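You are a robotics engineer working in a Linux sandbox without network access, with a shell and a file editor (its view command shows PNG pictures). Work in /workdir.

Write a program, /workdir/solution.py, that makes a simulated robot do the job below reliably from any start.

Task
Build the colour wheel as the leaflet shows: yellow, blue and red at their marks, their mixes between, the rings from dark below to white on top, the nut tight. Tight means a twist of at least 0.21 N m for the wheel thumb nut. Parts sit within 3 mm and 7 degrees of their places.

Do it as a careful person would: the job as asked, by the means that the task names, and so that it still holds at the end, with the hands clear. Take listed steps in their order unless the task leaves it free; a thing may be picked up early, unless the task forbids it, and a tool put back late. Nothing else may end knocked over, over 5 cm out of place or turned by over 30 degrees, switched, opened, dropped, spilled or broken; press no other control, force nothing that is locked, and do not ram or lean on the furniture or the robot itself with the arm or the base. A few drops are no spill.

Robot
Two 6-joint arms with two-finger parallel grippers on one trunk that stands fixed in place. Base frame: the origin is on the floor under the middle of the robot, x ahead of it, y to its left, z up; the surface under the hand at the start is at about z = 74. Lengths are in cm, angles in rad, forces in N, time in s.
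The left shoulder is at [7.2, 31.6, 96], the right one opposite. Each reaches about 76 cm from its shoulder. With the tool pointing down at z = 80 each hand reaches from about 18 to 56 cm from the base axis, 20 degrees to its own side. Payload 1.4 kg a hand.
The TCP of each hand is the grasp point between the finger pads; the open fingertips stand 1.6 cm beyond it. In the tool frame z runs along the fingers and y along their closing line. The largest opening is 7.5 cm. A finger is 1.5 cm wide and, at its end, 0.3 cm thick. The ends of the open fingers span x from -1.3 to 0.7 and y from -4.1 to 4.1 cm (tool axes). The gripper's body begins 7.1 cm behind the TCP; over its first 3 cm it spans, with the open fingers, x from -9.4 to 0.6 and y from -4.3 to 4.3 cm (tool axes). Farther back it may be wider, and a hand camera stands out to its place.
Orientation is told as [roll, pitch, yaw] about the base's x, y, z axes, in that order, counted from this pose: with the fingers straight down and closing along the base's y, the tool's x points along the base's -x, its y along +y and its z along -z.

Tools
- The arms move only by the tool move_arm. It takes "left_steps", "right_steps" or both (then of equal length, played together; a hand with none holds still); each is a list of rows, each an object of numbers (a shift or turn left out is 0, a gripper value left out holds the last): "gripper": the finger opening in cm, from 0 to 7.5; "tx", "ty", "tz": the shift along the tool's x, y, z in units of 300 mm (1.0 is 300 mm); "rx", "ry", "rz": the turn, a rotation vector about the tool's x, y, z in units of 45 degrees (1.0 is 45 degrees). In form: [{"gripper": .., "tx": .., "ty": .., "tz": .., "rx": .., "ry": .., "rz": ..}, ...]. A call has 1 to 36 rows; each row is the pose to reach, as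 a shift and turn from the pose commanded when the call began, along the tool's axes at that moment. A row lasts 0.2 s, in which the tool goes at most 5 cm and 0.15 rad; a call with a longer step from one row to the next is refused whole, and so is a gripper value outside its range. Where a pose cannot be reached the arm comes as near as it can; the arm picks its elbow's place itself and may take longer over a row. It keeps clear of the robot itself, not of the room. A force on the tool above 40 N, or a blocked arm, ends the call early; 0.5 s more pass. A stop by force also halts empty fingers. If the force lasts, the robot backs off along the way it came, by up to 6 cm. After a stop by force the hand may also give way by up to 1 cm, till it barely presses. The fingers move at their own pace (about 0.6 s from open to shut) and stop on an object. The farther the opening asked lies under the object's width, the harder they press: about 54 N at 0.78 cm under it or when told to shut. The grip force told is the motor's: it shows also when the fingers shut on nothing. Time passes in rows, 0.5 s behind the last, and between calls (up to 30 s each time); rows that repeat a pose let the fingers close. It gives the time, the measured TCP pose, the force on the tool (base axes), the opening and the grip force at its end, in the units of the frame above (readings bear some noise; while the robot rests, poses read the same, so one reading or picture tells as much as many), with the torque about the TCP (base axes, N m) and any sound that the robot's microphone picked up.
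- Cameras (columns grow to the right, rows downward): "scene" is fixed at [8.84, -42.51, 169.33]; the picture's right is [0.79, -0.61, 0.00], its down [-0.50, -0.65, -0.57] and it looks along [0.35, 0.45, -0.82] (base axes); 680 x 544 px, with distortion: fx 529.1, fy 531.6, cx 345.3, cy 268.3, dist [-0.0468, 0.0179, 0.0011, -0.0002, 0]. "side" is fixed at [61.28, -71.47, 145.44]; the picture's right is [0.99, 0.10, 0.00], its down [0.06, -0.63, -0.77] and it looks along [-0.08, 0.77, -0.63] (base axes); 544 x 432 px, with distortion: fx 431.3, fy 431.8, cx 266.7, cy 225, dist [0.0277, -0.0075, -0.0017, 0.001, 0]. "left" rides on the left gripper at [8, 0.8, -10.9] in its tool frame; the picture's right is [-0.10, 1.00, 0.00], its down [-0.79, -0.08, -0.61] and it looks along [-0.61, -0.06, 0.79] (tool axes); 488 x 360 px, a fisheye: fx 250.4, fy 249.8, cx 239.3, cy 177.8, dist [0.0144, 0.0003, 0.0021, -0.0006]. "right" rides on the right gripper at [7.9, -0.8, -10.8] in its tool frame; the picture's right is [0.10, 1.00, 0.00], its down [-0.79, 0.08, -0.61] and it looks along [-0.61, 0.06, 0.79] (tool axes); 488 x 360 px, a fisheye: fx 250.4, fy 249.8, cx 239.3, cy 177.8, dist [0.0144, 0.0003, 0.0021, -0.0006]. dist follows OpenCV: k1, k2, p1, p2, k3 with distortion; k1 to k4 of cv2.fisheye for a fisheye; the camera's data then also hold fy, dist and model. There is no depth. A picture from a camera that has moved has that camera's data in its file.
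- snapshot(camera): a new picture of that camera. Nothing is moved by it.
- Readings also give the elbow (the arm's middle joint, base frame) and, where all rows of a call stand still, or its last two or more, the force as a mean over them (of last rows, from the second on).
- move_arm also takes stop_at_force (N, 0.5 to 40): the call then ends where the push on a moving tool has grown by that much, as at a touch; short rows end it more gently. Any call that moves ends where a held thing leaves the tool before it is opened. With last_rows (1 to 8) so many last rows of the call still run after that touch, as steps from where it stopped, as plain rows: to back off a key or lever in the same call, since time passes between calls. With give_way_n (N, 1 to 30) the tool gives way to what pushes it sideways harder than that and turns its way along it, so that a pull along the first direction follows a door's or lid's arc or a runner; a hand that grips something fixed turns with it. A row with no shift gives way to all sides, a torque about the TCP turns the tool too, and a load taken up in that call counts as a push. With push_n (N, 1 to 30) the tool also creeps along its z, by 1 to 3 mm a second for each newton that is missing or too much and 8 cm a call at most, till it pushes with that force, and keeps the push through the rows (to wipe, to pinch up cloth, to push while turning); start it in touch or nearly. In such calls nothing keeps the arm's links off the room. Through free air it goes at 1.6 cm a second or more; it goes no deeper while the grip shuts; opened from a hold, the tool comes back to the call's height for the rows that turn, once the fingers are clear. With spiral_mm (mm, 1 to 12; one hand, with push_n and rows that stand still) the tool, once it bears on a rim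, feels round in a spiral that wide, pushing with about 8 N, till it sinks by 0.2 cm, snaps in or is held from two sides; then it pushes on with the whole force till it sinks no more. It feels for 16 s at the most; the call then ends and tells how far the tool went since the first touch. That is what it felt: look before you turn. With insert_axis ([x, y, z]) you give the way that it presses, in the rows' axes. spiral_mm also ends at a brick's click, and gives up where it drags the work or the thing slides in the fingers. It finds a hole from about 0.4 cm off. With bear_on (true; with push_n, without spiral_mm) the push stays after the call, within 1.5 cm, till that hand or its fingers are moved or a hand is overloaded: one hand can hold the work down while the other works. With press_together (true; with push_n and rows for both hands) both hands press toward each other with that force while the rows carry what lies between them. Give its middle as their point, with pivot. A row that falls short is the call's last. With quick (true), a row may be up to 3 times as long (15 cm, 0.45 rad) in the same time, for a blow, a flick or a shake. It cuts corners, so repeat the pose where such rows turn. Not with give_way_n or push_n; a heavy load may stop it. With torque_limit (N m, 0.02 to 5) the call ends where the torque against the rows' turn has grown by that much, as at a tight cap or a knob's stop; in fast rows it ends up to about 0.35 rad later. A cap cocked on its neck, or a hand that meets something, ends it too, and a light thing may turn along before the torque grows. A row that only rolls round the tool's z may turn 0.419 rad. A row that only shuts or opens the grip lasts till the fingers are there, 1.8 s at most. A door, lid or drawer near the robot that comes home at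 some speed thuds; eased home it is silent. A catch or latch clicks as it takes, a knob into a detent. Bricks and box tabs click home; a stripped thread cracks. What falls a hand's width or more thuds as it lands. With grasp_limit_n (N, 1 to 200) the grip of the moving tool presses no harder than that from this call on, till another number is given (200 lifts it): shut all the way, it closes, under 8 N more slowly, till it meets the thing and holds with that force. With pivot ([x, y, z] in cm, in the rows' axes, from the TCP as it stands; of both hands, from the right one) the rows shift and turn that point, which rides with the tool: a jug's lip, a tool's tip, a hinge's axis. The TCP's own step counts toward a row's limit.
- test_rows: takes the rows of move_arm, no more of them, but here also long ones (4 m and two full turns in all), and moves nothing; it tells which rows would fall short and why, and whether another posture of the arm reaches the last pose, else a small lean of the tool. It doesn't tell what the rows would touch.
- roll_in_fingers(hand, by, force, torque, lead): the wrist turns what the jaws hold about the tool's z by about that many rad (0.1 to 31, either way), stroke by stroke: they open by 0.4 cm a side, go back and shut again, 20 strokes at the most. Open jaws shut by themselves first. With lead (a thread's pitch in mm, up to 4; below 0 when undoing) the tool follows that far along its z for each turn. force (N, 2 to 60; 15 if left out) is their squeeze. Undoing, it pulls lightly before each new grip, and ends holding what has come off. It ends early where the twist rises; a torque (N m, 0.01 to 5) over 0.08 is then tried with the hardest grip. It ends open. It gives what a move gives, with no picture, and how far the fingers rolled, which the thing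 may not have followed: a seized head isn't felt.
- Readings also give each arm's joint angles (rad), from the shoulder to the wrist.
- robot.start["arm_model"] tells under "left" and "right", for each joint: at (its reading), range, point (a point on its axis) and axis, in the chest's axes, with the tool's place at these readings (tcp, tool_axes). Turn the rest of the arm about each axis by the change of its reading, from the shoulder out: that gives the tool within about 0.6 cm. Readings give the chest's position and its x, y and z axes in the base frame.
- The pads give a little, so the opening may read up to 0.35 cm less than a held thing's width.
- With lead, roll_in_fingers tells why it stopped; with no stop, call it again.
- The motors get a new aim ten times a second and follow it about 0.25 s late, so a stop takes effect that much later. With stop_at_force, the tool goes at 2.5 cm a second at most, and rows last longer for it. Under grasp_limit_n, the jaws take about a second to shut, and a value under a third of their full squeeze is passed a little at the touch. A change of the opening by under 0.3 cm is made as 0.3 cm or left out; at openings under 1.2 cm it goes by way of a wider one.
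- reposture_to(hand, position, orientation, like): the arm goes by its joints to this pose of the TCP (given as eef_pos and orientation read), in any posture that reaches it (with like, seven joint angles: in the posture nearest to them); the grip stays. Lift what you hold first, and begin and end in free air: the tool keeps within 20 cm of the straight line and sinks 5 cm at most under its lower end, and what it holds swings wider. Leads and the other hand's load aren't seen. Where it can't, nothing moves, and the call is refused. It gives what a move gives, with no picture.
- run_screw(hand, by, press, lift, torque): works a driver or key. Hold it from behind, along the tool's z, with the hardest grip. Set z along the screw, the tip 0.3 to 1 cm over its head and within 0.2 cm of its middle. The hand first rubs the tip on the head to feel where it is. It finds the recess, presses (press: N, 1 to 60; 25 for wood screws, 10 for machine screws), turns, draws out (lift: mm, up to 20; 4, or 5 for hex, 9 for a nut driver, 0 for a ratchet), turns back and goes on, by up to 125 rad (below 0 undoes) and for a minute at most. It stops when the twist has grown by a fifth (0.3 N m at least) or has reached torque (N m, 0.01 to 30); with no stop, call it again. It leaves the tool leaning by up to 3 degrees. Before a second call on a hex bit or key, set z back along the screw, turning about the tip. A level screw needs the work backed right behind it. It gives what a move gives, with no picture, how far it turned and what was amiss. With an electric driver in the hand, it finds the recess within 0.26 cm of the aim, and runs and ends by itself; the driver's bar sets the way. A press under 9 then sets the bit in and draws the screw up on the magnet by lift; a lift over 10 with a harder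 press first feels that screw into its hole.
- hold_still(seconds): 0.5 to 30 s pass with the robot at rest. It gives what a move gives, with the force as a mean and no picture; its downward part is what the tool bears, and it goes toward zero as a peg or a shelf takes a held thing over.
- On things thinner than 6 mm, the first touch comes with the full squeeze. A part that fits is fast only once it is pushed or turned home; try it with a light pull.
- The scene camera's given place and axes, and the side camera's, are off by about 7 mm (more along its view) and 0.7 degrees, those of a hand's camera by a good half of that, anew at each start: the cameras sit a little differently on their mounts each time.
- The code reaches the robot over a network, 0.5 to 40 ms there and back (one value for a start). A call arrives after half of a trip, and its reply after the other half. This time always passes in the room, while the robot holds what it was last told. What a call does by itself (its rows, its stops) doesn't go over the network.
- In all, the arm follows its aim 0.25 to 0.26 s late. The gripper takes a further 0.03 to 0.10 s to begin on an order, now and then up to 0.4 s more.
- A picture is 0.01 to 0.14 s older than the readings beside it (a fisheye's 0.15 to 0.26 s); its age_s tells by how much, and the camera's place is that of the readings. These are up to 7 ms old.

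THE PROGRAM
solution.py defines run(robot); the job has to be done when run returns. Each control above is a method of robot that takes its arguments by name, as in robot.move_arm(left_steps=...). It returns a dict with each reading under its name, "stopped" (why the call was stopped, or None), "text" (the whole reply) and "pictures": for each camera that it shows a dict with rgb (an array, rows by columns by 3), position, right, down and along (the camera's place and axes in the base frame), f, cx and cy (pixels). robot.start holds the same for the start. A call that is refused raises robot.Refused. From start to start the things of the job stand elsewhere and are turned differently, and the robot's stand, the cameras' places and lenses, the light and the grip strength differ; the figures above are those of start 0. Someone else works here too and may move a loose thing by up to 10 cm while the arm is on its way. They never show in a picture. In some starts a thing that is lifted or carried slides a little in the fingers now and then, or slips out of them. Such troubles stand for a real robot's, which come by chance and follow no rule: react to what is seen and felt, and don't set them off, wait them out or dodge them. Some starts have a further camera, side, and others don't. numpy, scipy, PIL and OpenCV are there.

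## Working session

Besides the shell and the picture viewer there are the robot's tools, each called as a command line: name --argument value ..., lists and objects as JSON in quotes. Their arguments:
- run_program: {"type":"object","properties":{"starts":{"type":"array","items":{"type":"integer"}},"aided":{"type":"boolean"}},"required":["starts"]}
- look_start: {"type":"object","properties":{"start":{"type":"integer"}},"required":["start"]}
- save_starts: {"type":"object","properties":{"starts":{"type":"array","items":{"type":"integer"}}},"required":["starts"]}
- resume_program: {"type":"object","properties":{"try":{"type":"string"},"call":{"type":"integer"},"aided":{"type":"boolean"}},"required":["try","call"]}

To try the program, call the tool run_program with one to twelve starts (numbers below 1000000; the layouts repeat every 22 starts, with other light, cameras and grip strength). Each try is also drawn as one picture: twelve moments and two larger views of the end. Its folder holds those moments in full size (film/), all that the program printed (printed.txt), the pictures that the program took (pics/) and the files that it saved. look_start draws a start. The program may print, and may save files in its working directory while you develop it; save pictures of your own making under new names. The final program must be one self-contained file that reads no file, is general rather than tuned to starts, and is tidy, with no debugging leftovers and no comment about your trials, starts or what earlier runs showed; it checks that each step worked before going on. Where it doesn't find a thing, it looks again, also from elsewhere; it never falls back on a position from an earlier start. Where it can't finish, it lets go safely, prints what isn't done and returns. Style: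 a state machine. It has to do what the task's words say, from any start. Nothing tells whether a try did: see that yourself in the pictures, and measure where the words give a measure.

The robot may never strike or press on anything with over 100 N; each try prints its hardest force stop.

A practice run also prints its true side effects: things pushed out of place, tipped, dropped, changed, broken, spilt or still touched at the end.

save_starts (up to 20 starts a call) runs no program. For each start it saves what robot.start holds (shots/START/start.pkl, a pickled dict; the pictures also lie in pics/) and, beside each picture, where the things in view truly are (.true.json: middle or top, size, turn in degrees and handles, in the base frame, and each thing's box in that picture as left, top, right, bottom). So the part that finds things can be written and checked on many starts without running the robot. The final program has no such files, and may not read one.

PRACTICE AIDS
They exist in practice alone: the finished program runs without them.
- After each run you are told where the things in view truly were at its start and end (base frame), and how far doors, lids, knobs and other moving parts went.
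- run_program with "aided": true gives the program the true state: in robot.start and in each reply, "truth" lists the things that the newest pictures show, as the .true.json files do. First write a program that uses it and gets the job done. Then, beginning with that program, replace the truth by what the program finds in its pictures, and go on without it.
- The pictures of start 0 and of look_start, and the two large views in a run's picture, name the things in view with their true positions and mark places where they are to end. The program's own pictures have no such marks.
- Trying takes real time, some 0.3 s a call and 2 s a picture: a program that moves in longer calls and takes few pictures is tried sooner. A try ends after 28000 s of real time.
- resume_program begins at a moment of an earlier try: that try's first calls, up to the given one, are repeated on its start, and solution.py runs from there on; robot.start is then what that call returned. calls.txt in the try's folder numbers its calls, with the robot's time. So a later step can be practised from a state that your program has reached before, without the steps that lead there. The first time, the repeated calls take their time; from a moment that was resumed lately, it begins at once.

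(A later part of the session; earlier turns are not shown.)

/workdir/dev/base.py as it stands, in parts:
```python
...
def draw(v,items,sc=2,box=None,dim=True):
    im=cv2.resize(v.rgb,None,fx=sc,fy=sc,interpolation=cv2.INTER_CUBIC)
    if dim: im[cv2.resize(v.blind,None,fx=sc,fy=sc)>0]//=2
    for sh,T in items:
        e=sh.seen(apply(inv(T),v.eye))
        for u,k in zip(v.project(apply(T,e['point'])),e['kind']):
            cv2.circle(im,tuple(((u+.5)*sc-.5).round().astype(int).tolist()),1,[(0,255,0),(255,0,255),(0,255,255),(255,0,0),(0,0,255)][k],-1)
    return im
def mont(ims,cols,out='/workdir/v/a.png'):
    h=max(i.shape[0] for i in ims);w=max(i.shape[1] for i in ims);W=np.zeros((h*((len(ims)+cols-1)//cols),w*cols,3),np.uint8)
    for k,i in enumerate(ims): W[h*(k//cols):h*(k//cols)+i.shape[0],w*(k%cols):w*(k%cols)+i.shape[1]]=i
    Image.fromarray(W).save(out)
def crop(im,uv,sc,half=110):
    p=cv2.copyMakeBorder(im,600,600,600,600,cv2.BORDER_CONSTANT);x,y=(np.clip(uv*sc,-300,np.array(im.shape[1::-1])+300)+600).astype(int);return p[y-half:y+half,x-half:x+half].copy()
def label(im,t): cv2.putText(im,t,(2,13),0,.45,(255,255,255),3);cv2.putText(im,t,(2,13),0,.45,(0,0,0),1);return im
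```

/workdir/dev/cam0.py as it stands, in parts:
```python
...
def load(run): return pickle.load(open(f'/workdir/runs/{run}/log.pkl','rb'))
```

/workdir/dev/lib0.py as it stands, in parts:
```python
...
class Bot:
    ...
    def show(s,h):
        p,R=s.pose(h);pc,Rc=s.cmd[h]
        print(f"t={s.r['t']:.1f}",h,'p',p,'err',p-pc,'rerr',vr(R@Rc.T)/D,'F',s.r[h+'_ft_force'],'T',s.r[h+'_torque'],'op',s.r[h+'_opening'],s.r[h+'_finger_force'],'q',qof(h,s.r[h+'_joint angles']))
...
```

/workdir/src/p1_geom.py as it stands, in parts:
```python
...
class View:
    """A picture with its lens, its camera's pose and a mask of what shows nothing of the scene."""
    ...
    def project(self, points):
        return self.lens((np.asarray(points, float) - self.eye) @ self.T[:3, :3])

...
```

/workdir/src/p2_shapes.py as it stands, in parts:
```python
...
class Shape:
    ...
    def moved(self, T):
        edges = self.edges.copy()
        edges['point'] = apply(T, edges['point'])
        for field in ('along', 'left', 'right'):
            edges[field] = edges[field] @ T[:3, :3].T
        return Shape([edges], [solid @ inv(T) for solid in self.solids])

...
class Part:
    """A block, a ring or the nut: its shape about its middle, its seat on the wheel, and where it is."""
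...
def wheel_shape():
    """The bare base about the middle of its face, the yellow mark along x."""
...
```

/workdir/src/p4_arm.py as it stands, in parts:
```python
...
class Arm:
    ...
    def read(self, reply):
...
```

run_program --starts '[1,6]'

```text
start 1: the program ran to its end; ended at 1006 s after 379 calls; force stops 0; side effects: none; picture: runs/010_start1/film.png
truly, at the start (base frame, cm): wheel base middle [54.0, 1.0, 80.8], turned -90.0 degrees; yellow colour block middle [53.5, 29.6, 76.1], turned -130.0 degrees; lime colour block middle [45.1, -30.2, 76.1], turned 57.0 degrees; green colour block middle [38.3, 18.7, 75.8], turned 171.0 degrees; teal colour block middle [52.9, -19.0, 76.1], turned -99.0 degrees; blue colour block middle [48.6, 43.6, 76.1], turned 93.0 degrees; indigo colour block middle [39.6, -44.8, 74.9], turned 72.0 degrees; violet colour block middle [66.6, 21.7, 76.1], turned -47.0 degrees; magenta colour block middle [69.7, -42.9, 75.9], turned -124.0 degrees; red colour block middle [38.7, -17.2, 75.8], turned -164.0 degrees; vermilion colour block middle [67.5, 32.5, 76.1], turned -86.0 degrees; orange colour block middle [60.7, -25.9, 76.1], turned -94.0 degrees; amber colour block middle [36.9, 30.0, 75.5], turned -47.0 degrees; black tone ring middle [62.0, -19.0, 76.0], turned -90.0 degrees; umber tone ring middle [53.0, 21.0, 76.0], turned -90.0 degrees; ochre tone ring middle [51.9, -45.3, 74.8], turned 55.0 degrees
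truly, at the end (base frame, cm): wheel base middle [45.5, 1.2, 80.8], turned -75.0 degrees; yellow colour block middle [54.1, 3.5, 77.9], turned -75.0 degrees; lime colour block middle [53.4, -0.9, 77.9], turned -106.0 degrees; green colour block middle [51.5, -4.8, 77.9], turned -136.0 degrees; teal colour block middle [47.6, -6.6, 77.9], turned -166.0 degrees; blue colour block middle [43.2, -7.3, 77.9], turned 165.0 degrees; indigo colour block middle [39.8, -4.5, 77.9], turned 135.0 degrees; violet colour block middle [37.3, -1.0, 77.9], turned 104.0 degrees; magenta colour block middle [69.5, -43.1, 75.8], turned -122.0 degrees; red colour block middle [39.3, 7.5, 77.9], turned 44.0 degrees; vermilion colour block middle [75.1, 32.8, 74.9], turned -75.0 degrees; orange colour block middle [47.7, 9.4, 77.9], turned -15.0 degrees; amber colour block middle [51.3, 7.0, 77.9], turned -45.0 degrees; black tone ring middle [61.6, -19.1, 76.0], turned -90.0 degrees; umber tone ring middle [52.6, 20.9, 76.0], turned -90.0 degrees; ochre tone ring middle [51.9, -45.3, 74.8], turned 55.0 degrees
Not done: vermilion, magenta, black, umber, ochre, sand, white, nut

start 6: the program ran to its end; ended at 550 s after 191 calls; force stops 0; side effects: none; picture: runs/010_start6/film.png
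truly, at the start (base frame, cm): wheel base middle [54.0, 6.0, 80.8], turned -90.0 degrees; yellow colour block middle [36.3, 23.1, 74.9], turned 83.0 degrees; lime colour block middle [46.3, -30.9, 76.1], turned 5.0 degrees; green colour block middle [44.3, 26.1, 76.1], turned -56.0 degrees; teal colour block middle [54.3, -12.1, 76.1], turned 96.0 degrees; blue colour block middle [54.1, 38.1, 76.1], turned -171.0 degrees; indigo colour block middle [43.7, -40.6, 74.9], turned -15.0 degrees; violet colour block middle [72.7, 42.9, 75.8], turned -176.0 degrees; magenta colour block middle [60.9, -39.2, 75.6], turned -141.0 degrees; red colour block middle [35.8, -19.6, 74.9], turned 58.0 degrees; vermilion colour block middle [72.4, 35.2, 75.8], turned -113.0 degrees; orange colour block middle [72.6, -15.5, 75.8], turned 70.0 degrees; amber colour block middle [39.9, 41.4, 76.1], turned -168.0 degrees; black tone ring middle [62.0, -14.0, 76.0], turned -90.0 degrees; umber tone ring middle [53.0, 26.0, 76.0], turned -90.0 degrees; ochre tone ring middle [53.3, -34.4, 76.0], turned -75.0 degrees
truly, at the end (base frame, cm): wheel base middle [45.7, 6.3, 80.8], turned -81.0 degrees; yellow colour block middle [54.5, 7.7, 77.9], turned -80.0 degrees; lime colour block middle [45.8, -30.9, 76.1], turned 5.0 degrees; green colour block middle [43.8, 26.1, 76.1], turned -56.0 degrees; teal colour block middle [53.9, -12.1, 76.1], turned 96.0 degrees; blue colour block middle [42.5, -1.9, 77.9], turned 159.0 degrees; indigo colour block middle [43.7, -40.6, 74.9], turned -15.0 degrees; violet colour block middle [72.5, 42.9, 75.7], turned -175.0 degrees; magenta colour block middle [60.6, -39.3, 75.6], turned -136.0 degrees; red colour block middle [40.2, 13.2, 77.9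], turned 39.0 degrees; vermilion colour block middle [72.3, 35.2, 75.7], turned -113.0 degrees; orange colour block middle [72.2, -17.1, 75.7], turned 68.0 degrees; amber colour block middle [39.4, 41.4, 76.1], turned -168.0 degrees; black tone ring middle [61.5, -14.0, 76.0], turned -90.0 degrees; umber tone ring middle [52.5, 26.0, 76.0], turned -90.0 degrees; ochre tone ring middle [52.8, -34.4, 76.0], turned -75.0 degrees
Not done: orange, violet, green, indigo, teal, lime, amber, vermilion, magenta, black, umber, ochre, sand, white, nut
```

```bash
cd /workdir; grep -E "^S (pick|fit|check|drag|set_down|recover|survey)|MISS|OVER|REPLY" runs/010_start1/log.txt | cut -c1-130 | head -120
```

```text
S survey None c4 t9 
S pick red c68 t178 left cost3.6 lean25 finalTrue op7.1 stopNone at[ 36.79 -15.56  75.38] tilt26
S fit_block red c77 t208 
   MISS [ 0.07 -0.14  2.02 -0.62 -0.1  -0.01]
   OVER [ 0.03 -0.21  1.36  0.05  0.15  0.36]
   OVER [ 0.01 -0.14  1.34  0.18  0.18  0.34]
   MISS [ 0.04 -0.07  2.33  0.02 -0.3   0.01]
   OVER [-0.05 -0.03  0.75 -0.12  0.17 -0.14]
S check red c90 t248 
S pick blue c94 t257 left cost1.5 lean20 finalTrue op7.1 stopNone at[47.04 45.4  75.77] tilt0
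S fit_block blue c100 t272 
   MISS [-0.17 -0.24  1.63  0.79  0.43 -0.26]
   MISS [ 0.14  0.3   2.72 -0.82 -0.33  0.37]
   MISS [-0.05 -0.03  2.28 -0.18 -0.02 -0.23]
   OVER [ 0.09 -0.04  0.88  0.04  0.16 -0.11]
S check blue c113 t310 
S pick yellow c116 t317 left cost4.1 lean10 finalTrue op7.1 stop[49. 40.] at[51.75 31.25 75.94] tilt0
S set_down yellow c122 t330 
S pick yellow c131 t357 left cost1.3 lean25 finalTrue op7.1 stopNone at[48.64 39.87 75.89] tilt0
S fit_block yellow c137 t371 
   MISS [0.21 0.22 1.97 0.14 0.12 0.29]
   OVER [ 0.05 -0.07  1.23  0.02 -0.24  0.13]
   OVER [ 0.07  0.05 -0.05  0.26 -0.45  0.2 ]
  REPLY move_arm None ["left hand out of reach, approached as far as the arm can: row 1 (row 1: the arm can't take that pose from 
S check yellow c147 t398 
S pick orange c151 t411 right cost4.5 lean25 finalFalse op6.7 stop[ 31. -12.] at[ 58.95 -24.44  76.18] tilt0
S set_down orange c157 t423 
S pick orange c165 t443 left cost0.6 lean15 finalTrue op6.4 stopNone at[ 30.23 -12.31  74.71] tilt0
S fit_block orange c174 t471 
   MISS [ 0.29 -0.23  1.6  -1.11  1.19 -0.96]
   MISS [ 0.02  0.16  2.3   0.66  0.22 -0.27]
   OVER [ 0.09 -0.03  0.83  0.13  0.04  0.21]
S check orange c184 t499 
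S pick violet c187 t503 left cost4.8 lean40 finalTrue op6.4 stop[ 31. -12.] at[65.02 23.58 76.03] tilt0
S set_down violet c194 t520 
S pick violet c205 t553 right cost0.6 lean10 finalTrue op6.4 stopNone at[ 31.04 -12.66  74.73] tilt0
S fit_block violet c212 t573 
   MISS [-0.26 -0.18  2.26 -0.04  0.2  -0.13]
   OVER [ 0.03  0.02  0.76  0.2  -0.17  0.03]
S check violet c221 t599 
S pick green c226 t613 right cost3.2 lean40 finalTrue op6.4 stopNone at[36.56 20.25 75.49] tilt16
S fit_block green c234 t638 
   MISS [ 0.09  0.19  2.01 -0.67 -0.05  0.31]
   OVER [-0.    0.04  1.05  0.54 -0.02  0.09]
   OVER [-0.03  0.05  0.13  0.39  0.04 -0.2 ]
S check green c244 t666 
S pick indigo c247 t671 right cost0.5 lean10 finalTrue op5.7 stopNone at[ 38.02 -43.24  74.91] tilt0
S fit_block indigo c253 t685 
   MISS [-0.06  0.05  2.06  0.87  0.33 -0.5 ]
   OVER [-0.03  0.09  0.99 -0.25 -0.15  0.17]
   OVER [ 0.01  0.18  0.08 -0.02 -0.46 -0.01]
S check indigo c262 t710 
S pick teal c265 t715 right cost0.7 lean15 finalTrue op5.7 stopNone at[ 51.2  -17.47  76.15] tilt0
S fit_block teal c271 t729 
   MISS [ 0.04  0.12  2.26  0.05 -0.18  0.42]
   OVER [ 0.04 -0.    0.76  0.06  0.   -0.24]
S check teal c279 t751 
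S pick lime c282 t755 right cost5.4 lean10 finalTrue op5.7 stop[ 43. -20.] at[ 43.38 -28.59  75.71] tilt0
S set_down lime c288 t769 
S pick lime c297 t793 right cost1.9 lean30 finalTrue op5.7 stopNone at[ 42.73 -20.13  75.99] tilt0
S fit_block lime c303 t808 
   MISS [ 0.1   0.18  1.89 -0.55 -0.55 -0.73]
   OVER [ 0.5  -0.34  1.81 -0.04 -0.18 -0.6 ]
   OVER [ 0.56 -0.41  1.75 -0.15 -0.22 -0.7 ]
   MISS [-0.11 -0.06  1.7  -3.23  0.27 -0.14]
   MISS [ 0.16  0.09  2.26  0.13  0.19 -0.14]
   OVER [ 0.28 -0.4   1.61 -0.22  0.38 -1.22]
   OVER [ 0.4  -0.48  1.61 -0.27  0.32 -1.37]
   MISS [-0.06 -0.05  2.19 -3.35 -0.03  0.08]
   MISS [ 0.06 -0.    2.15 -0.17  0.14  0.08]
   OVER [-0.09  0.19  0.96  0.01 -0.09  0.14]
S check lime c323 t860 
S pick amber c327 t871 left cost0.7 lean15 finalTrue op5.7 stopNone at[35.26 31.81 75.3 ] tilt16
S fit_block amber c334 t889 
   MISS [-0.02  0.14  1.76 -1.43 -0.28 -0.04]
   OVER [-0.07  0.08  1.55  0.03  0.18  0.29]
   OVER [-0.07  0.02  1.57 -1.34 -0.22  0.26]
   MISS [ 0.09 -0.05  2.04  1.41  0.08  0.46]
   OVER [ 0.26  0.79  1.87  1.21 -0.05 -0.09]
   OVER [ 0.28  0.77  1.61 -0.34 -0.47 -0.08]
   MISS [ 0.01  0.24  2.07  0.73  0.16 -0.09]
   OVER [-0.06 -0.24  0.91 -0.04 -0.28 -0.07]
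S check amber c350 t933 
S pick vermilion c353 t938 left cost5.0 lean35 finalFalse op6.5 stop[46. 40.] at[65.98 34.57 75.88] tilt0
S survey vermilion c363 t961 
S drag vermilion c367 t974 
S survey vermilion c375 t993 
S drag vermilion c379 t1006 
S drag vermilion c379 t1006 
S drag vermilion c379 t1006 
```

```bash
cd /workdir; awk '/^S inspect vermilion/,0' runs/010_start1/log.txt | cut -c1-150 | head -50; echo; awk '/^S inspect orange/,0' runs/010_start6/log.txt | cut -c1-150 | head -50
```

```text
S inspect vermilion c351 t933 
  c352 l n16 at [61.53 33.9  86.84] miss [-0.46  0.59 -1.21 -1.88 -1.42 -0.14] op7.50
   #140 white 0.93/30 [-0.54  0.45 -0.11 -1.01 -0.    4.99]
   #141 vermilion 0.93/68 [-0.43  1.16 -0.63 -0.14 -1.59  0.35]
S decide vermilion c353 t938 
S pick vermilion c353 t938 left cost5.0 lean35 finalFalse op6.5 stop[46. 40.] at[65.98 34.57 75.88] tilt0
  c354 l n6 at [65.38 34.14 79.07] miss [-0.15 -0.4  -1.13 -2.   -1.2  -0.47] op6.50
   #142 vermilion 0.92/72 [-0.15 -0.3   0.13  0.41 -0.77 -0.07]
  c356 l n11 at [65.75 34.1  76.87] miss [ 0.38 -0.14 -0.46 -1.86 -2.28 -0.17] op6.50
  c357 l n13 at [65.06 34.22 76.92] miss [ 0.07 -0.15 -0.87 -2.01 -1.47 -0.22] op6.50
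  c358 grip (0,) op0.00 37.8
  c359 l n1 at [65.84 33.95 76.85] miss [ 0.62 -0.08 -0.04 -0.23 -1.94 -0.2 ] op0.00
  c360 grip (1.5,) op1.50 0.1
  c361 l n7 at [66.   34.19 80.13] miss [ 0.12  0.14 -0.85 -0.26 -1.77  0.08] op1.50
S inspect vermilion c361 t958 
  c362 l n6 at [62.08 33.37 86.94] miss [-0.15 -0.49 -0.58 -2.29 -2.26 -1.45] op7.47
   #143 white 0.23/5 [-0.3  -0.09 -0.14  2.15  0.8   2.02]
   #144 vermilion 0.20/13 [   1.03   -0.27    0.55    3.67   -5.96 -100.08]
S survey vermilion c363 t961 
  c364 l n20 at [22.52 52.13 97.47] miss [-0.48  1.13 -2.53 -1.68 -2.54  0.52] op7.47
   found {'vermilion': (0.95, [74.0, 34.0]), 'magenta': (0.8, [68.0, -42.0]), 'black': (0.99, [60.0, -18.0]), 'umber': (0.99, [51.0, 22.0]), 'ochre': 
S choose vermilion c365 t966 
S inspect vermilion c365 t966 
  c366 l n22 at [67.36 33.69 84.5 ] miss [-0.28 -0.01 -1.33 -2.16 -1.02  0.28] op7.47
   #145 vermilion 0.97/75 [-0.16  0.45 -0.35 -0.86 -0.85  0.32]
S decide vermilion c367 t974 
S drag vermilion c367 t974 
  c368 l n6 at [71.93 33.87 79.27] miss [-0.09 -0.39 -1.14 -1.93 -0.65 -0.59] op0.00
   #146 vermilion 0.60/42 [-0.02  0.03  0.15 -1.41  3.61  0.35]
  c370 l n5 at [72.3  33.88 77.21] miss [ 0.3  -0.41 -0.35 -1.88 -1.96 -0.61] op0.00
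  c371 l n2 at [72.52 33.83 77.01] miss [ 0.22 -0.05 -0.2  -0.14 -0.77 -0.1 ] F [-0. -0. -4.] op0.00
  c372 l n20 at [63.13 33.68 77.59] miss [ 1.13 -0.29  0.02 -1.78 -4.48 -0.54] F [-2.   -0.06 -4.  ] op0.00
  c373 l n7 at [63.42 33.8  81.01] miss [ 0.28  0.12 -0.57 -0.19 -2.2  -0.08] op0.00
S inspect vermilion c373 t989 
  c374 l n15 at [60.2  33.65 85.33] miss [-0.34  0.03 -1.24 -1.7  -1.61 -0.51] op7.47
   #147 white 0.64/30 [ 0.06 -0.25  0.02 -0.05 -0.41  7.59]
   #148 vermilion 0.00/0 [ 0.  0.  0.  0.  0. -0.]
S survey vermilion c375 t993 
  c376 l n20 at [22.35 52.06 97.63] miss [-0.65  1.06 -2.37 -1.34 -2.38  0.97] op7.47
   found {'vermilion': (0.96, [74.0, 34.0]), 'magenta': (0.8, [68.0, -42.0]), 'black': (0.99, [60.0, -18.0]), 'umber': (0.99, [51.0, 22.0]), 'ochre': 
S choose vermilion c377 t999 
S inspect vermilion c377 t999 
  c378 l n22 at [67.44 33.79 84.68] miss [-0.21  0.09 -1.15 -2.07 -1.14  0.07] op7.47
   #149 vermilion 0.99/76 [-0.26  0.55 -0.44 -0.8  -0.53 -0.03]
S decide vermilion c379 t1006 
S drag vermilion c379 t1006 
S decide vermilion c379 t1006 
S drag vermilion c379 t1006 
S decide vermilion c379 t1006 
S drag vermilion c379 t1006 

S inspect orange c137 t350 
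  c138 l n30 at [ 22.97  50.9  100.07] miss [-0.03 -0.1   0.07 -0.18  0.26 -0.05] op7.50
  c139 r n25 at [ 65.67 -15.88  86.05] miss [ 0.09  0.29  0.42  0.1  -0.58  0.48] op7.50
   #50 orange 0.87/79 [ 0.3  -0.01  0.34 -1.04  0.06 -0.19]
S decide orange c140 t364 
S drag orange c140 t364 
  c142 r n47 at [ 70.53 -15.3   78.05] miss [ 0.2   0.1  -2.62  0.45  0.09 -0.48] op0.00
   #51 orange 0.91/36 [-0.42 -0.2   0.37 -1.16  0.79 -0.22]
  c144 r n3 at [ 70.44 -15.57  77.93] miss [ 0.53  0.03 -0.1   0.17 -1.45 -0.43] op0.00
  c145 r n2 at [ 70.51 -15.55  77.9 ] miss [ 0.07  0.02 -0.04  0.16 -0.89  0.04] F [-0. -0. -4.] op0.00
  c146 r n20 at [ 62.09 -22.81  76.37] miss [-0.54 -0.36 -1.67 -0.8   0.42 -0.04] F [-1.46 -1.37 -4.  ] op0.00
  c147 r n7 at [ 62.01 -22.96  79.63] miss [-0.08 -0.14 -0.74 -0.02  0.71 -0.15] op0.00
S inspect orange c147 t389 
  c148 r n25 at [ 61.55 -22.64  88.01] miss [ 0.06 -0.19  0.13 -0.1  -0.21 -0.03] op7.50
   #52 black 0.93/47 [-0.54  0.35 -0.1   0.92 -0.    4.02]
   #53 orange 0.00/0 [   0.      0.      0.    -36.83   -3.46 -114.16]
S survey orange c149 t396 
  c150 r n22 at [ 22.62 -50.88  99.93] miss [-0.38  0.12 -0.07  0.04  0.69  1.2 ] op7.50
   found {'orange': (0.94, [72.0, -15.0]), 'violet': (0.9, [72.0, 44.0]), 'green': (0.98, [43.0, 26.0]), 'indigo': (0.72, [43.0, -41.0]), 'teal': (0.9
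S choose orange c151 t402 
S inspect orange c151 t402 
  c152 r n25 at [ 65.18 -16.49  85.97] miss [-0.2   0.2   0.1   0.44  0.31  0.03] op7.50
   #54 orange 0.87/79 [ 0.28  0.09  0.02 -0.44  0.43 -0.54]
S decide orange c153 t412 
S drag orange c153 t412 
  c154 r n24 at [ 69.68 -15.92  79.89] miss [-0.36 -0.04 -0.58 -0.24  0.99 -0.  ] op0.00
   #55 orange 0.95/73 [-0.31 -0.18  0.28 -0.71  0.81  0.5 ]
  c156 r n5 at [ 69.77 -16.04  77.95] miss [ 0.04  0.02  0.2   0.05 -0.06 -0.24] op0.00
  c157 r n2 at [ 69.94 -16.04  77.74] miss [ 0.17 -0.01 -0.2   0.22 -1.21 -0.16] F [-0. -0. -4.] op0.00
  c158 r n19 at [ 62.   -23.44  76.39] miss [-0.41 -0.57 -1.36 -0.62  0.02 -0.73] F [-1.46 -1.36 -4.  ] op0.00
  c159 r n7 at [ 61.59 -23.58  79.5 ] miss [-0.41 -0.14 -0.89 -0.01  0.77 -0.15] op0.00
S inspect orange c159 t431 
  c160 r n25 at [ 61.59 -23.04  87.87] miss [ 0.1   0.01  0.17  0.09 -0.53 -0.17] op7.50
   #56 black 0.96/49 [-0.08  0.06  0.03 -0.14  0.08  8.71]
   #57 orange 0.00/0 [  0.     0.     0.   -18.63  -1.32 -57.02]
S survey orange c161 t438 
  c162 r n22 at [ 22.84 -51.02  99.89] miss [-0.16 -0.02 -0.11 -0.04  0.58  1.05] op7.50
   found {'orange': (0.94, [72.0, -16.0]), 'violet': (0.88, [72.0, 44.0]), 'green': (0.98, [43.0, 26.0]), 'indigo': (0.74, [43.0, -41.0]), 'teal': (0.
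S choose orange c163 t444 
S inspect orange c163 t444 
  c164 r n25 at [ 65.26 -17.08  85.87] miss [-0.1   0.03  0.03  0.26  0.03 -0.12] op7.50
   #58 orange 0.88/78 [ 0.23  0.03  0.07 -0.85  0.58 -0.1 ]
S decide orange c165 t454 
S drag orange c165 t454 
  c167 r n48 at [ 70.11 -16.44  78.11] miss [ 0.04 -0.09 -2.5   0.29  0.48 -0.42] op0.00
   #59 orange 0.86/43 [-0.19 -0.14  0.4  -1.14  0.4  -0.74]
  c169 r n3 at [ 70.23 -16.36  77.97] miss [ 0.36  0.13 -0.04  0.25 -1.03 -0.11] op0.00
  c170 r n2 at [ 70.38 -16.38  77.9 ] miss [ 0.15 -0.01 -0.07  0.06 -1.09 -0.08] F [-0. -0. -4.] op0.00
  c171 r n20 at [ 60.44 -21.3   76.39] miss [-0.56 -0.19 -1.62 -0.7   0.59  0.56] F [-1.77 -0.92 -4.  ] op0.00
  c172 r n7 at [ 60.36 -21.44  79.83] miss [-0.08 -0.13 -0.56 -0.17  0.34  0.02] op0.00
```

```bash
cd /workdir/dev; grep REPLY ../runs/010_start*/log.txt | cut -c1-420; cat > show.py <<'E'
# show.py run cols scale idx...   (idx: fit record numbers, or pN for a plain picture by call number)
exec(open('/workdir/dev/base.py').read())
D=pickle.load(open(f'/workdir/runs/{sys.argv[1]}/rec.pkl','rb'));ims=[];sc=float(sys.argv[3]);WS=wheel_shape()
def pic(i):
    p=dict(D['pics'][i][2]);p['rgb']=cv2.imdecode(np.frombuffer(p['rgb'],np.uint8),1);return View(p)
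for a in sys.argv[4:]:
    if a[0]=='p':
        i=min(range(len(D['pics'])),key=lambda i:abs(D['pics'][i][0]-int(a[1:])));ims.append(label(cv2.resize(pic(i).rgb,None,fx=sc,fy=sc,interpolation=cv2.INTER_CUBIC),a));continue
    z=a[0]=='z';r=D['rec'][int(a.lstrip('z'))];v=pic(r['pic']);v.T=r['cam'];v.blind=np.unpackbits(r['blind'])[:v.blind.size].reshape(v.blind.shape).astype(np.float32)
    sh=sum((Part(n).body.moved(Part(n).seat) for n in r['fitted']),WS) if r['name']=='wheel' else Part(r['name']).shape
    im=draw(v,[(sh,r['T'])],sc*(2.5 if z else 1),dim=False)
    if z: im=crop(im,v.project(r['T'][:3,3]),sc*2.5,int(180*sc))
    ims.append(label(im,f"#{a} {r['name']} {r['sup']:.2f}"))
mont(ims,int(sys.argv[2]))
E
python show.py 010_start1 3 1 141 142 p363 145 146 p375
```

```text
../runs/010_start1/log.txt:  REPLY move_arm None ["left hand out of reach, approached as far as the arm can: row 1 (row 1: the arm can't take that pose from this posture; short by 0.0 cm and 0.052 rad)"]
```

View /workdir/v/a.png

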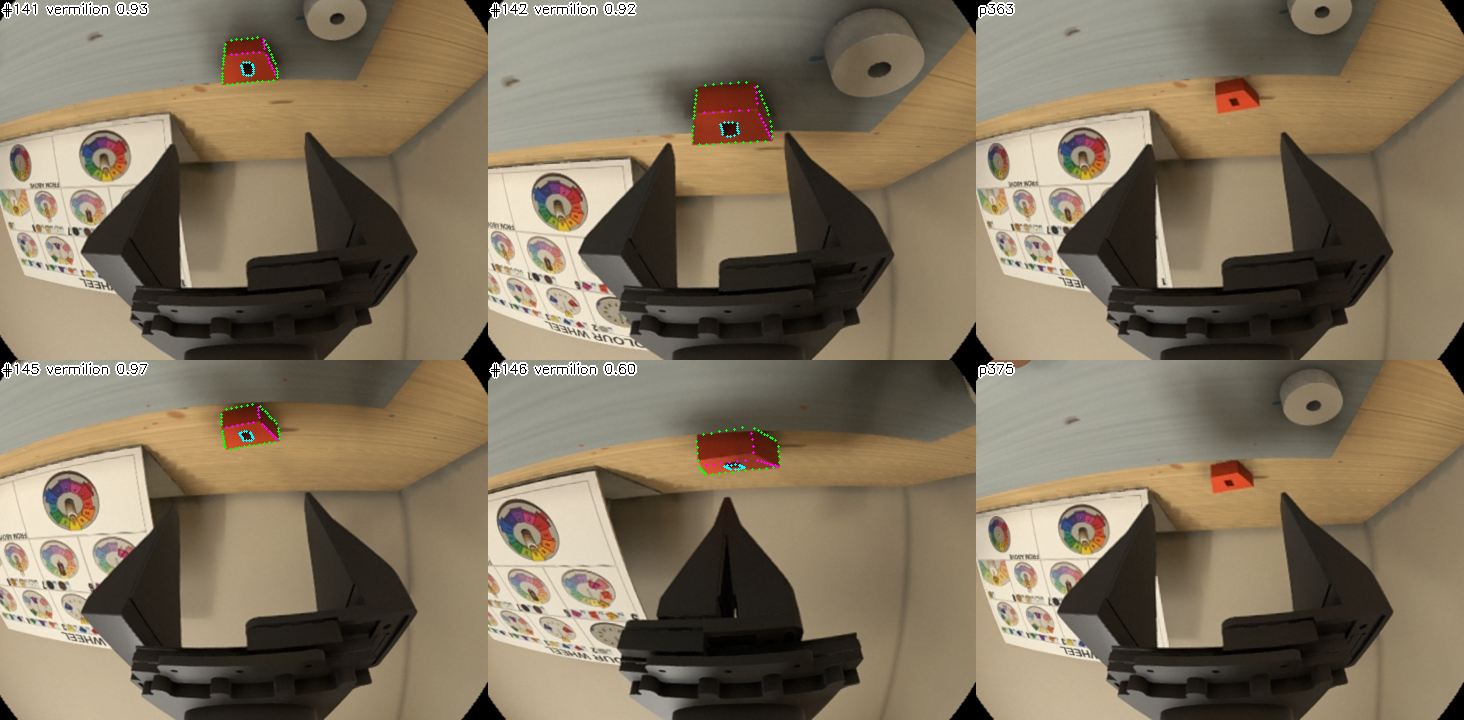

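```bash
cd /workdir; wc -l src/*.py; cat mk.sh; cat dev/c1.py; cat dev/shim.py
```

```text
  216 src/p1_geom.py
  306 src/p2_shapes.py
  156 src/p3_find.py
  194 src/p4_arm.py
  248 src/p5_plan.py
  340 src/p6_job.py
 1460 total
#!/bin/bash
# mk.sh [config file]: builds solution.py with the dev shim
cd /workdir; python - "$@" <<'P'
import sys,glob
s=''.join(open(f).read() for f in sorted(glob.glob('src/p[0-9]*.py')))
if sys.argv[1:]!=['final']: s+=open('dev/shim.py').read().replace('#CONFIG#',open(sys.argv[1]).read() if sys.argv[1:] else '')
compile(s,'s','exec');open('solution.py','w').write(s)
P
DEV.update(until='nut',max_states=200)


# ======== development shim ========
import pickle, time, traceback, os
np.set_printoptions(precision=2, suppress=True, linewidth=200)
_LOG = open('log.txt', 'w'); _REC = []; _N = dict(calls=0, pics=0, t=0.0); _U = np.array([1, 1, 1, DEG, DEG, DEG]); _CMD = []; _STATES = {}
def log(*a): print(*a, file=_LOG, flush=True)
class _Robot:
    def __init__(s, r): s.r = r; s.start = r.start; s.Refused = r.Refused
    def __getattr__(s, name):
        f = getattr(s.r, name)
        def g(**k):
            try: rep = f(**k)
            except s.Refused as e:
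                log('  REFUSED', name, e); raise
            _N['calls'] += 1
            if name == 'snapshot':
                _N['pics'] += 1; p = dict(rep['pictures'][k['camera']]); _N['last'] = len(_PICS); _PICS.append((_N['calls'], k['camera'], p))
            else:
                _N['t'] = rep.get('t', _N['t'])
                extra = [l for l in rep['text'].split('\n') if l.strip() and not any(l.startswith(p) for p in ('t:', 'left_', 'right_', 'chest', 'left joints allow', 'right joints allow'))]
                if rep['stopped'] or extra: log('  REPLY', name, rep['stopped'], extra)
            return rep
        return g
_PICS = []
def _wrapfit(name):
    f = globals()[name]
    def g(view, what, T, *a, **k):
        fit = f(view, what, T, *a, **k)
        nm = what.name if name == 'track_part' else 'wheel'
        _REC.append(dict(i=len(_REC), pic=_N['last'], cam=view.T.copy(), name=nm, prior=T, T=fit.T, sup=fit.support, blind=np.packbits(view.blind > 0),
                         fitted=[p.name for p in _JOB.parts if p.fitted], args=a, kw=k, white=getattr(_JOB.arm, 'white', None)))
        log(f'   #{len(_REC)-1} {nm} {fit.support:.2f}/{fit.count}', offset(fit.T, T) / _U)
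        return fit
    globals()[name] = g
_wrapfit('track_part'); _wrapfit('track_wheel')
_fp = find_parts
def find_parts(*a):
    global track_part
    keep = track_part; track_part = _tp
    try: r = _fp(*a)
    finally: track_part = keep
    log('   found', {k: (round(float(s), 2), T[:2, 3].round().tolist()) for k, (s, T) in r.items()})
    return r
_tp = track_part.__closure__[[c.cell_contents for c in track_part.__closure__].index(next(c.cell_contents for c in track_part.__closure__ if callable(c.cell_contents)))].cell_contents
_follow = Arm.follow
def follow(s, path, *a, **k):
    q0, aim0, lead0 = s.q, s.aim, s.lead.copy()
    try: _follow(s, path, *a, **k)
    finally:
        _CMD.append(dict(hand=s.hand, q0=q0, aim0=aim0, path=np.array(path), aim=s.aim, q=s.q, lead=lead0, force=k.get('force'), call=_N['calls'], reply={k: v for k, v in s.reply.items() if k not in ('pictures', 'text')}))
        log(f"  c{_N['calls']} {s.hand[0]} n{len(path)} at", s.T[:3, 3], 'miss', offset(s.T, s.pose_at(path[-1])) / _U, *(['F', np.array(k['force'])] if k.get('force') is not None else []), f'op{s.opening:.2f}')
Arm.follow = follow
_grip = Arm.grip
def grip(s, *a, **k):
    _grip(s, *a, **k); log(f"  c{_N['calls']} grip", a, f'op{s.opening:.2f}', s.reply[s.hand + '_finger_force'])
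Arm.grip = grip
_ss = Job.sight_seat
def sight_seat(s, seat):
    r = _ss(s, seat)
    if r is not None: log('   MISS', offset(inv(r) @ s.arm.T @ inv(s.hold), np.eye(4)) / _U)
    return r
Job.sight_seat = sight_seat
_ho = Job.height_over
def height_over(s, seat):
    r = _ho(s, seat)
    if _N.get('ho') != _N['calls']: log('   OVER', offset(inv(seat) @ s.arm.T @ inv(s.hold), np.eye(4)) / _U)
    _N['ho'] = _N['calls']; return r
Job.height_over = height_over
def _save():
    for c, cam, p in _PICS:
        if not isinstance(p['rgb'], bytes): p['rgb'] = cv2.imencode('.png', np.asarray(p['rgb']), [cv2.IMWRITE_PNG_COMPRESSION, 1])[1].tobytes()
    pickle.dump(dict(rec=_REC, pics=_PICS, cmd=_CMD, states=_STATES), open('rec.pkl', 'wb'))
def _freeze(job):
    d = {k: v for k, v in job.__dict__.items() if k not in ('robot', 'arms', 'parts', 'bare_wheel', 'arm', 'part', 'plan')}
    d['_arms'] = [{k: v for k, v in a.__dict__.items() if k not in ('robot', 'reply')} for a in job.arms]
    d['_parts'] = [{k: v for k, v in p.__dict__.items() if k not in ('body', 'shape', 'seat', 'corners', 'colour', 'width', 'height')} for p in job.parts]
    d['_arm'] = job.arm and job.arm.hand; d['_part'] = job.part and job.part.name
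    d['_plan'] = job.plan and (job.plan.cost, job.plan.arm.hand, tuple(job.plan.grasp)) + tuple(job.plan[3:])
    return pickle.dumps(d)
def _thaw(job, blob):
    d = pickle.loads(blob); arms = {a.hand: a for a in job.arms}
    for a, x in zip(job.arms, d.pop('_arms')): a.__dict__.update(x)
    for p, x in zip(job.parts, d.pop('_parts')): p.__dict__.update(x)
    job.arm = arms.get(d.pop('_arm')); job.part = {p.name: p for p in job.parts}.get(d.pop('_part')); pl = d.pop('_plan')
    job.plan = pl and Plan(pl[0], arms[pl[1]], Grasp(*pl[2]), *pl[3:]); job.__dict__.update(d)
def _wrapstate(name):
    f = getattr(Job, name)
    def g(s):
        _STATES.setdefault(_N['calls'], (name, _freeze(s)))
        extra = ''
        if name == 'pick': extra = f'{s.plan.arm.hand} cost{s.plan.cost:.1f} lean{math.asin(-s.plan.grasp.T[2,0])/DEG:.0f} final{s.plan.grasp.final} op{s.plan.opening:.1f} stop{None if s.plan.stop is None else s.plan.stop[:2,3]} at{s.part.T[:3,3]} tilt{tilt_of(s.part.T)/DEG:.0f}'
        log(f"S {name} {s.part and s.part.name} c{_N['calls']} t{_N['t']:.0f}", extra)
        _N['states'] = _N.get('states', 0) + 1
        if _N['states'] > DEV.get('max_states', 400) or (name == 'inspect' and s.part.name == DEV.get('until')): raise KeyboardInterrupt
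        return f(s)
    g.__name__ = name
    setattr(Job, name, g)
DEV = {}
#CONFIG#
for _n in 'begin survey calibrate draw_wheel choose inspect decide drag pick set_down fit_block fit_ring fit_nut tighten check return_wheel recover finish search find_wheel review lose'.split():
    if hasattr(Job, _n): _wrapstate(_n)
def run(robot):
    global _JOB
    _JOB = job = Job(_Robot(robot)); state = job.begin
    if 'resume' in DEV:
        run_, call = DEV['resume']; name, blob = pickle.load(open(f'/workdir/runs/{run_}/rec.pkl', 'rb'))['states'][call]
        _thaw(job, blob); _N['calls'] = call; state = getattr(job, DEV.get('state', name))
    if 'setup' in DEV: DEV['setup'](job)
    try: job.run(state)
    except KeyboardInterrupt: log('CUT')
    except Exception: log(traceback.format_exc()); print(traceback.format_exc()[-600:])
    finally: log('END', _N); _save()
```

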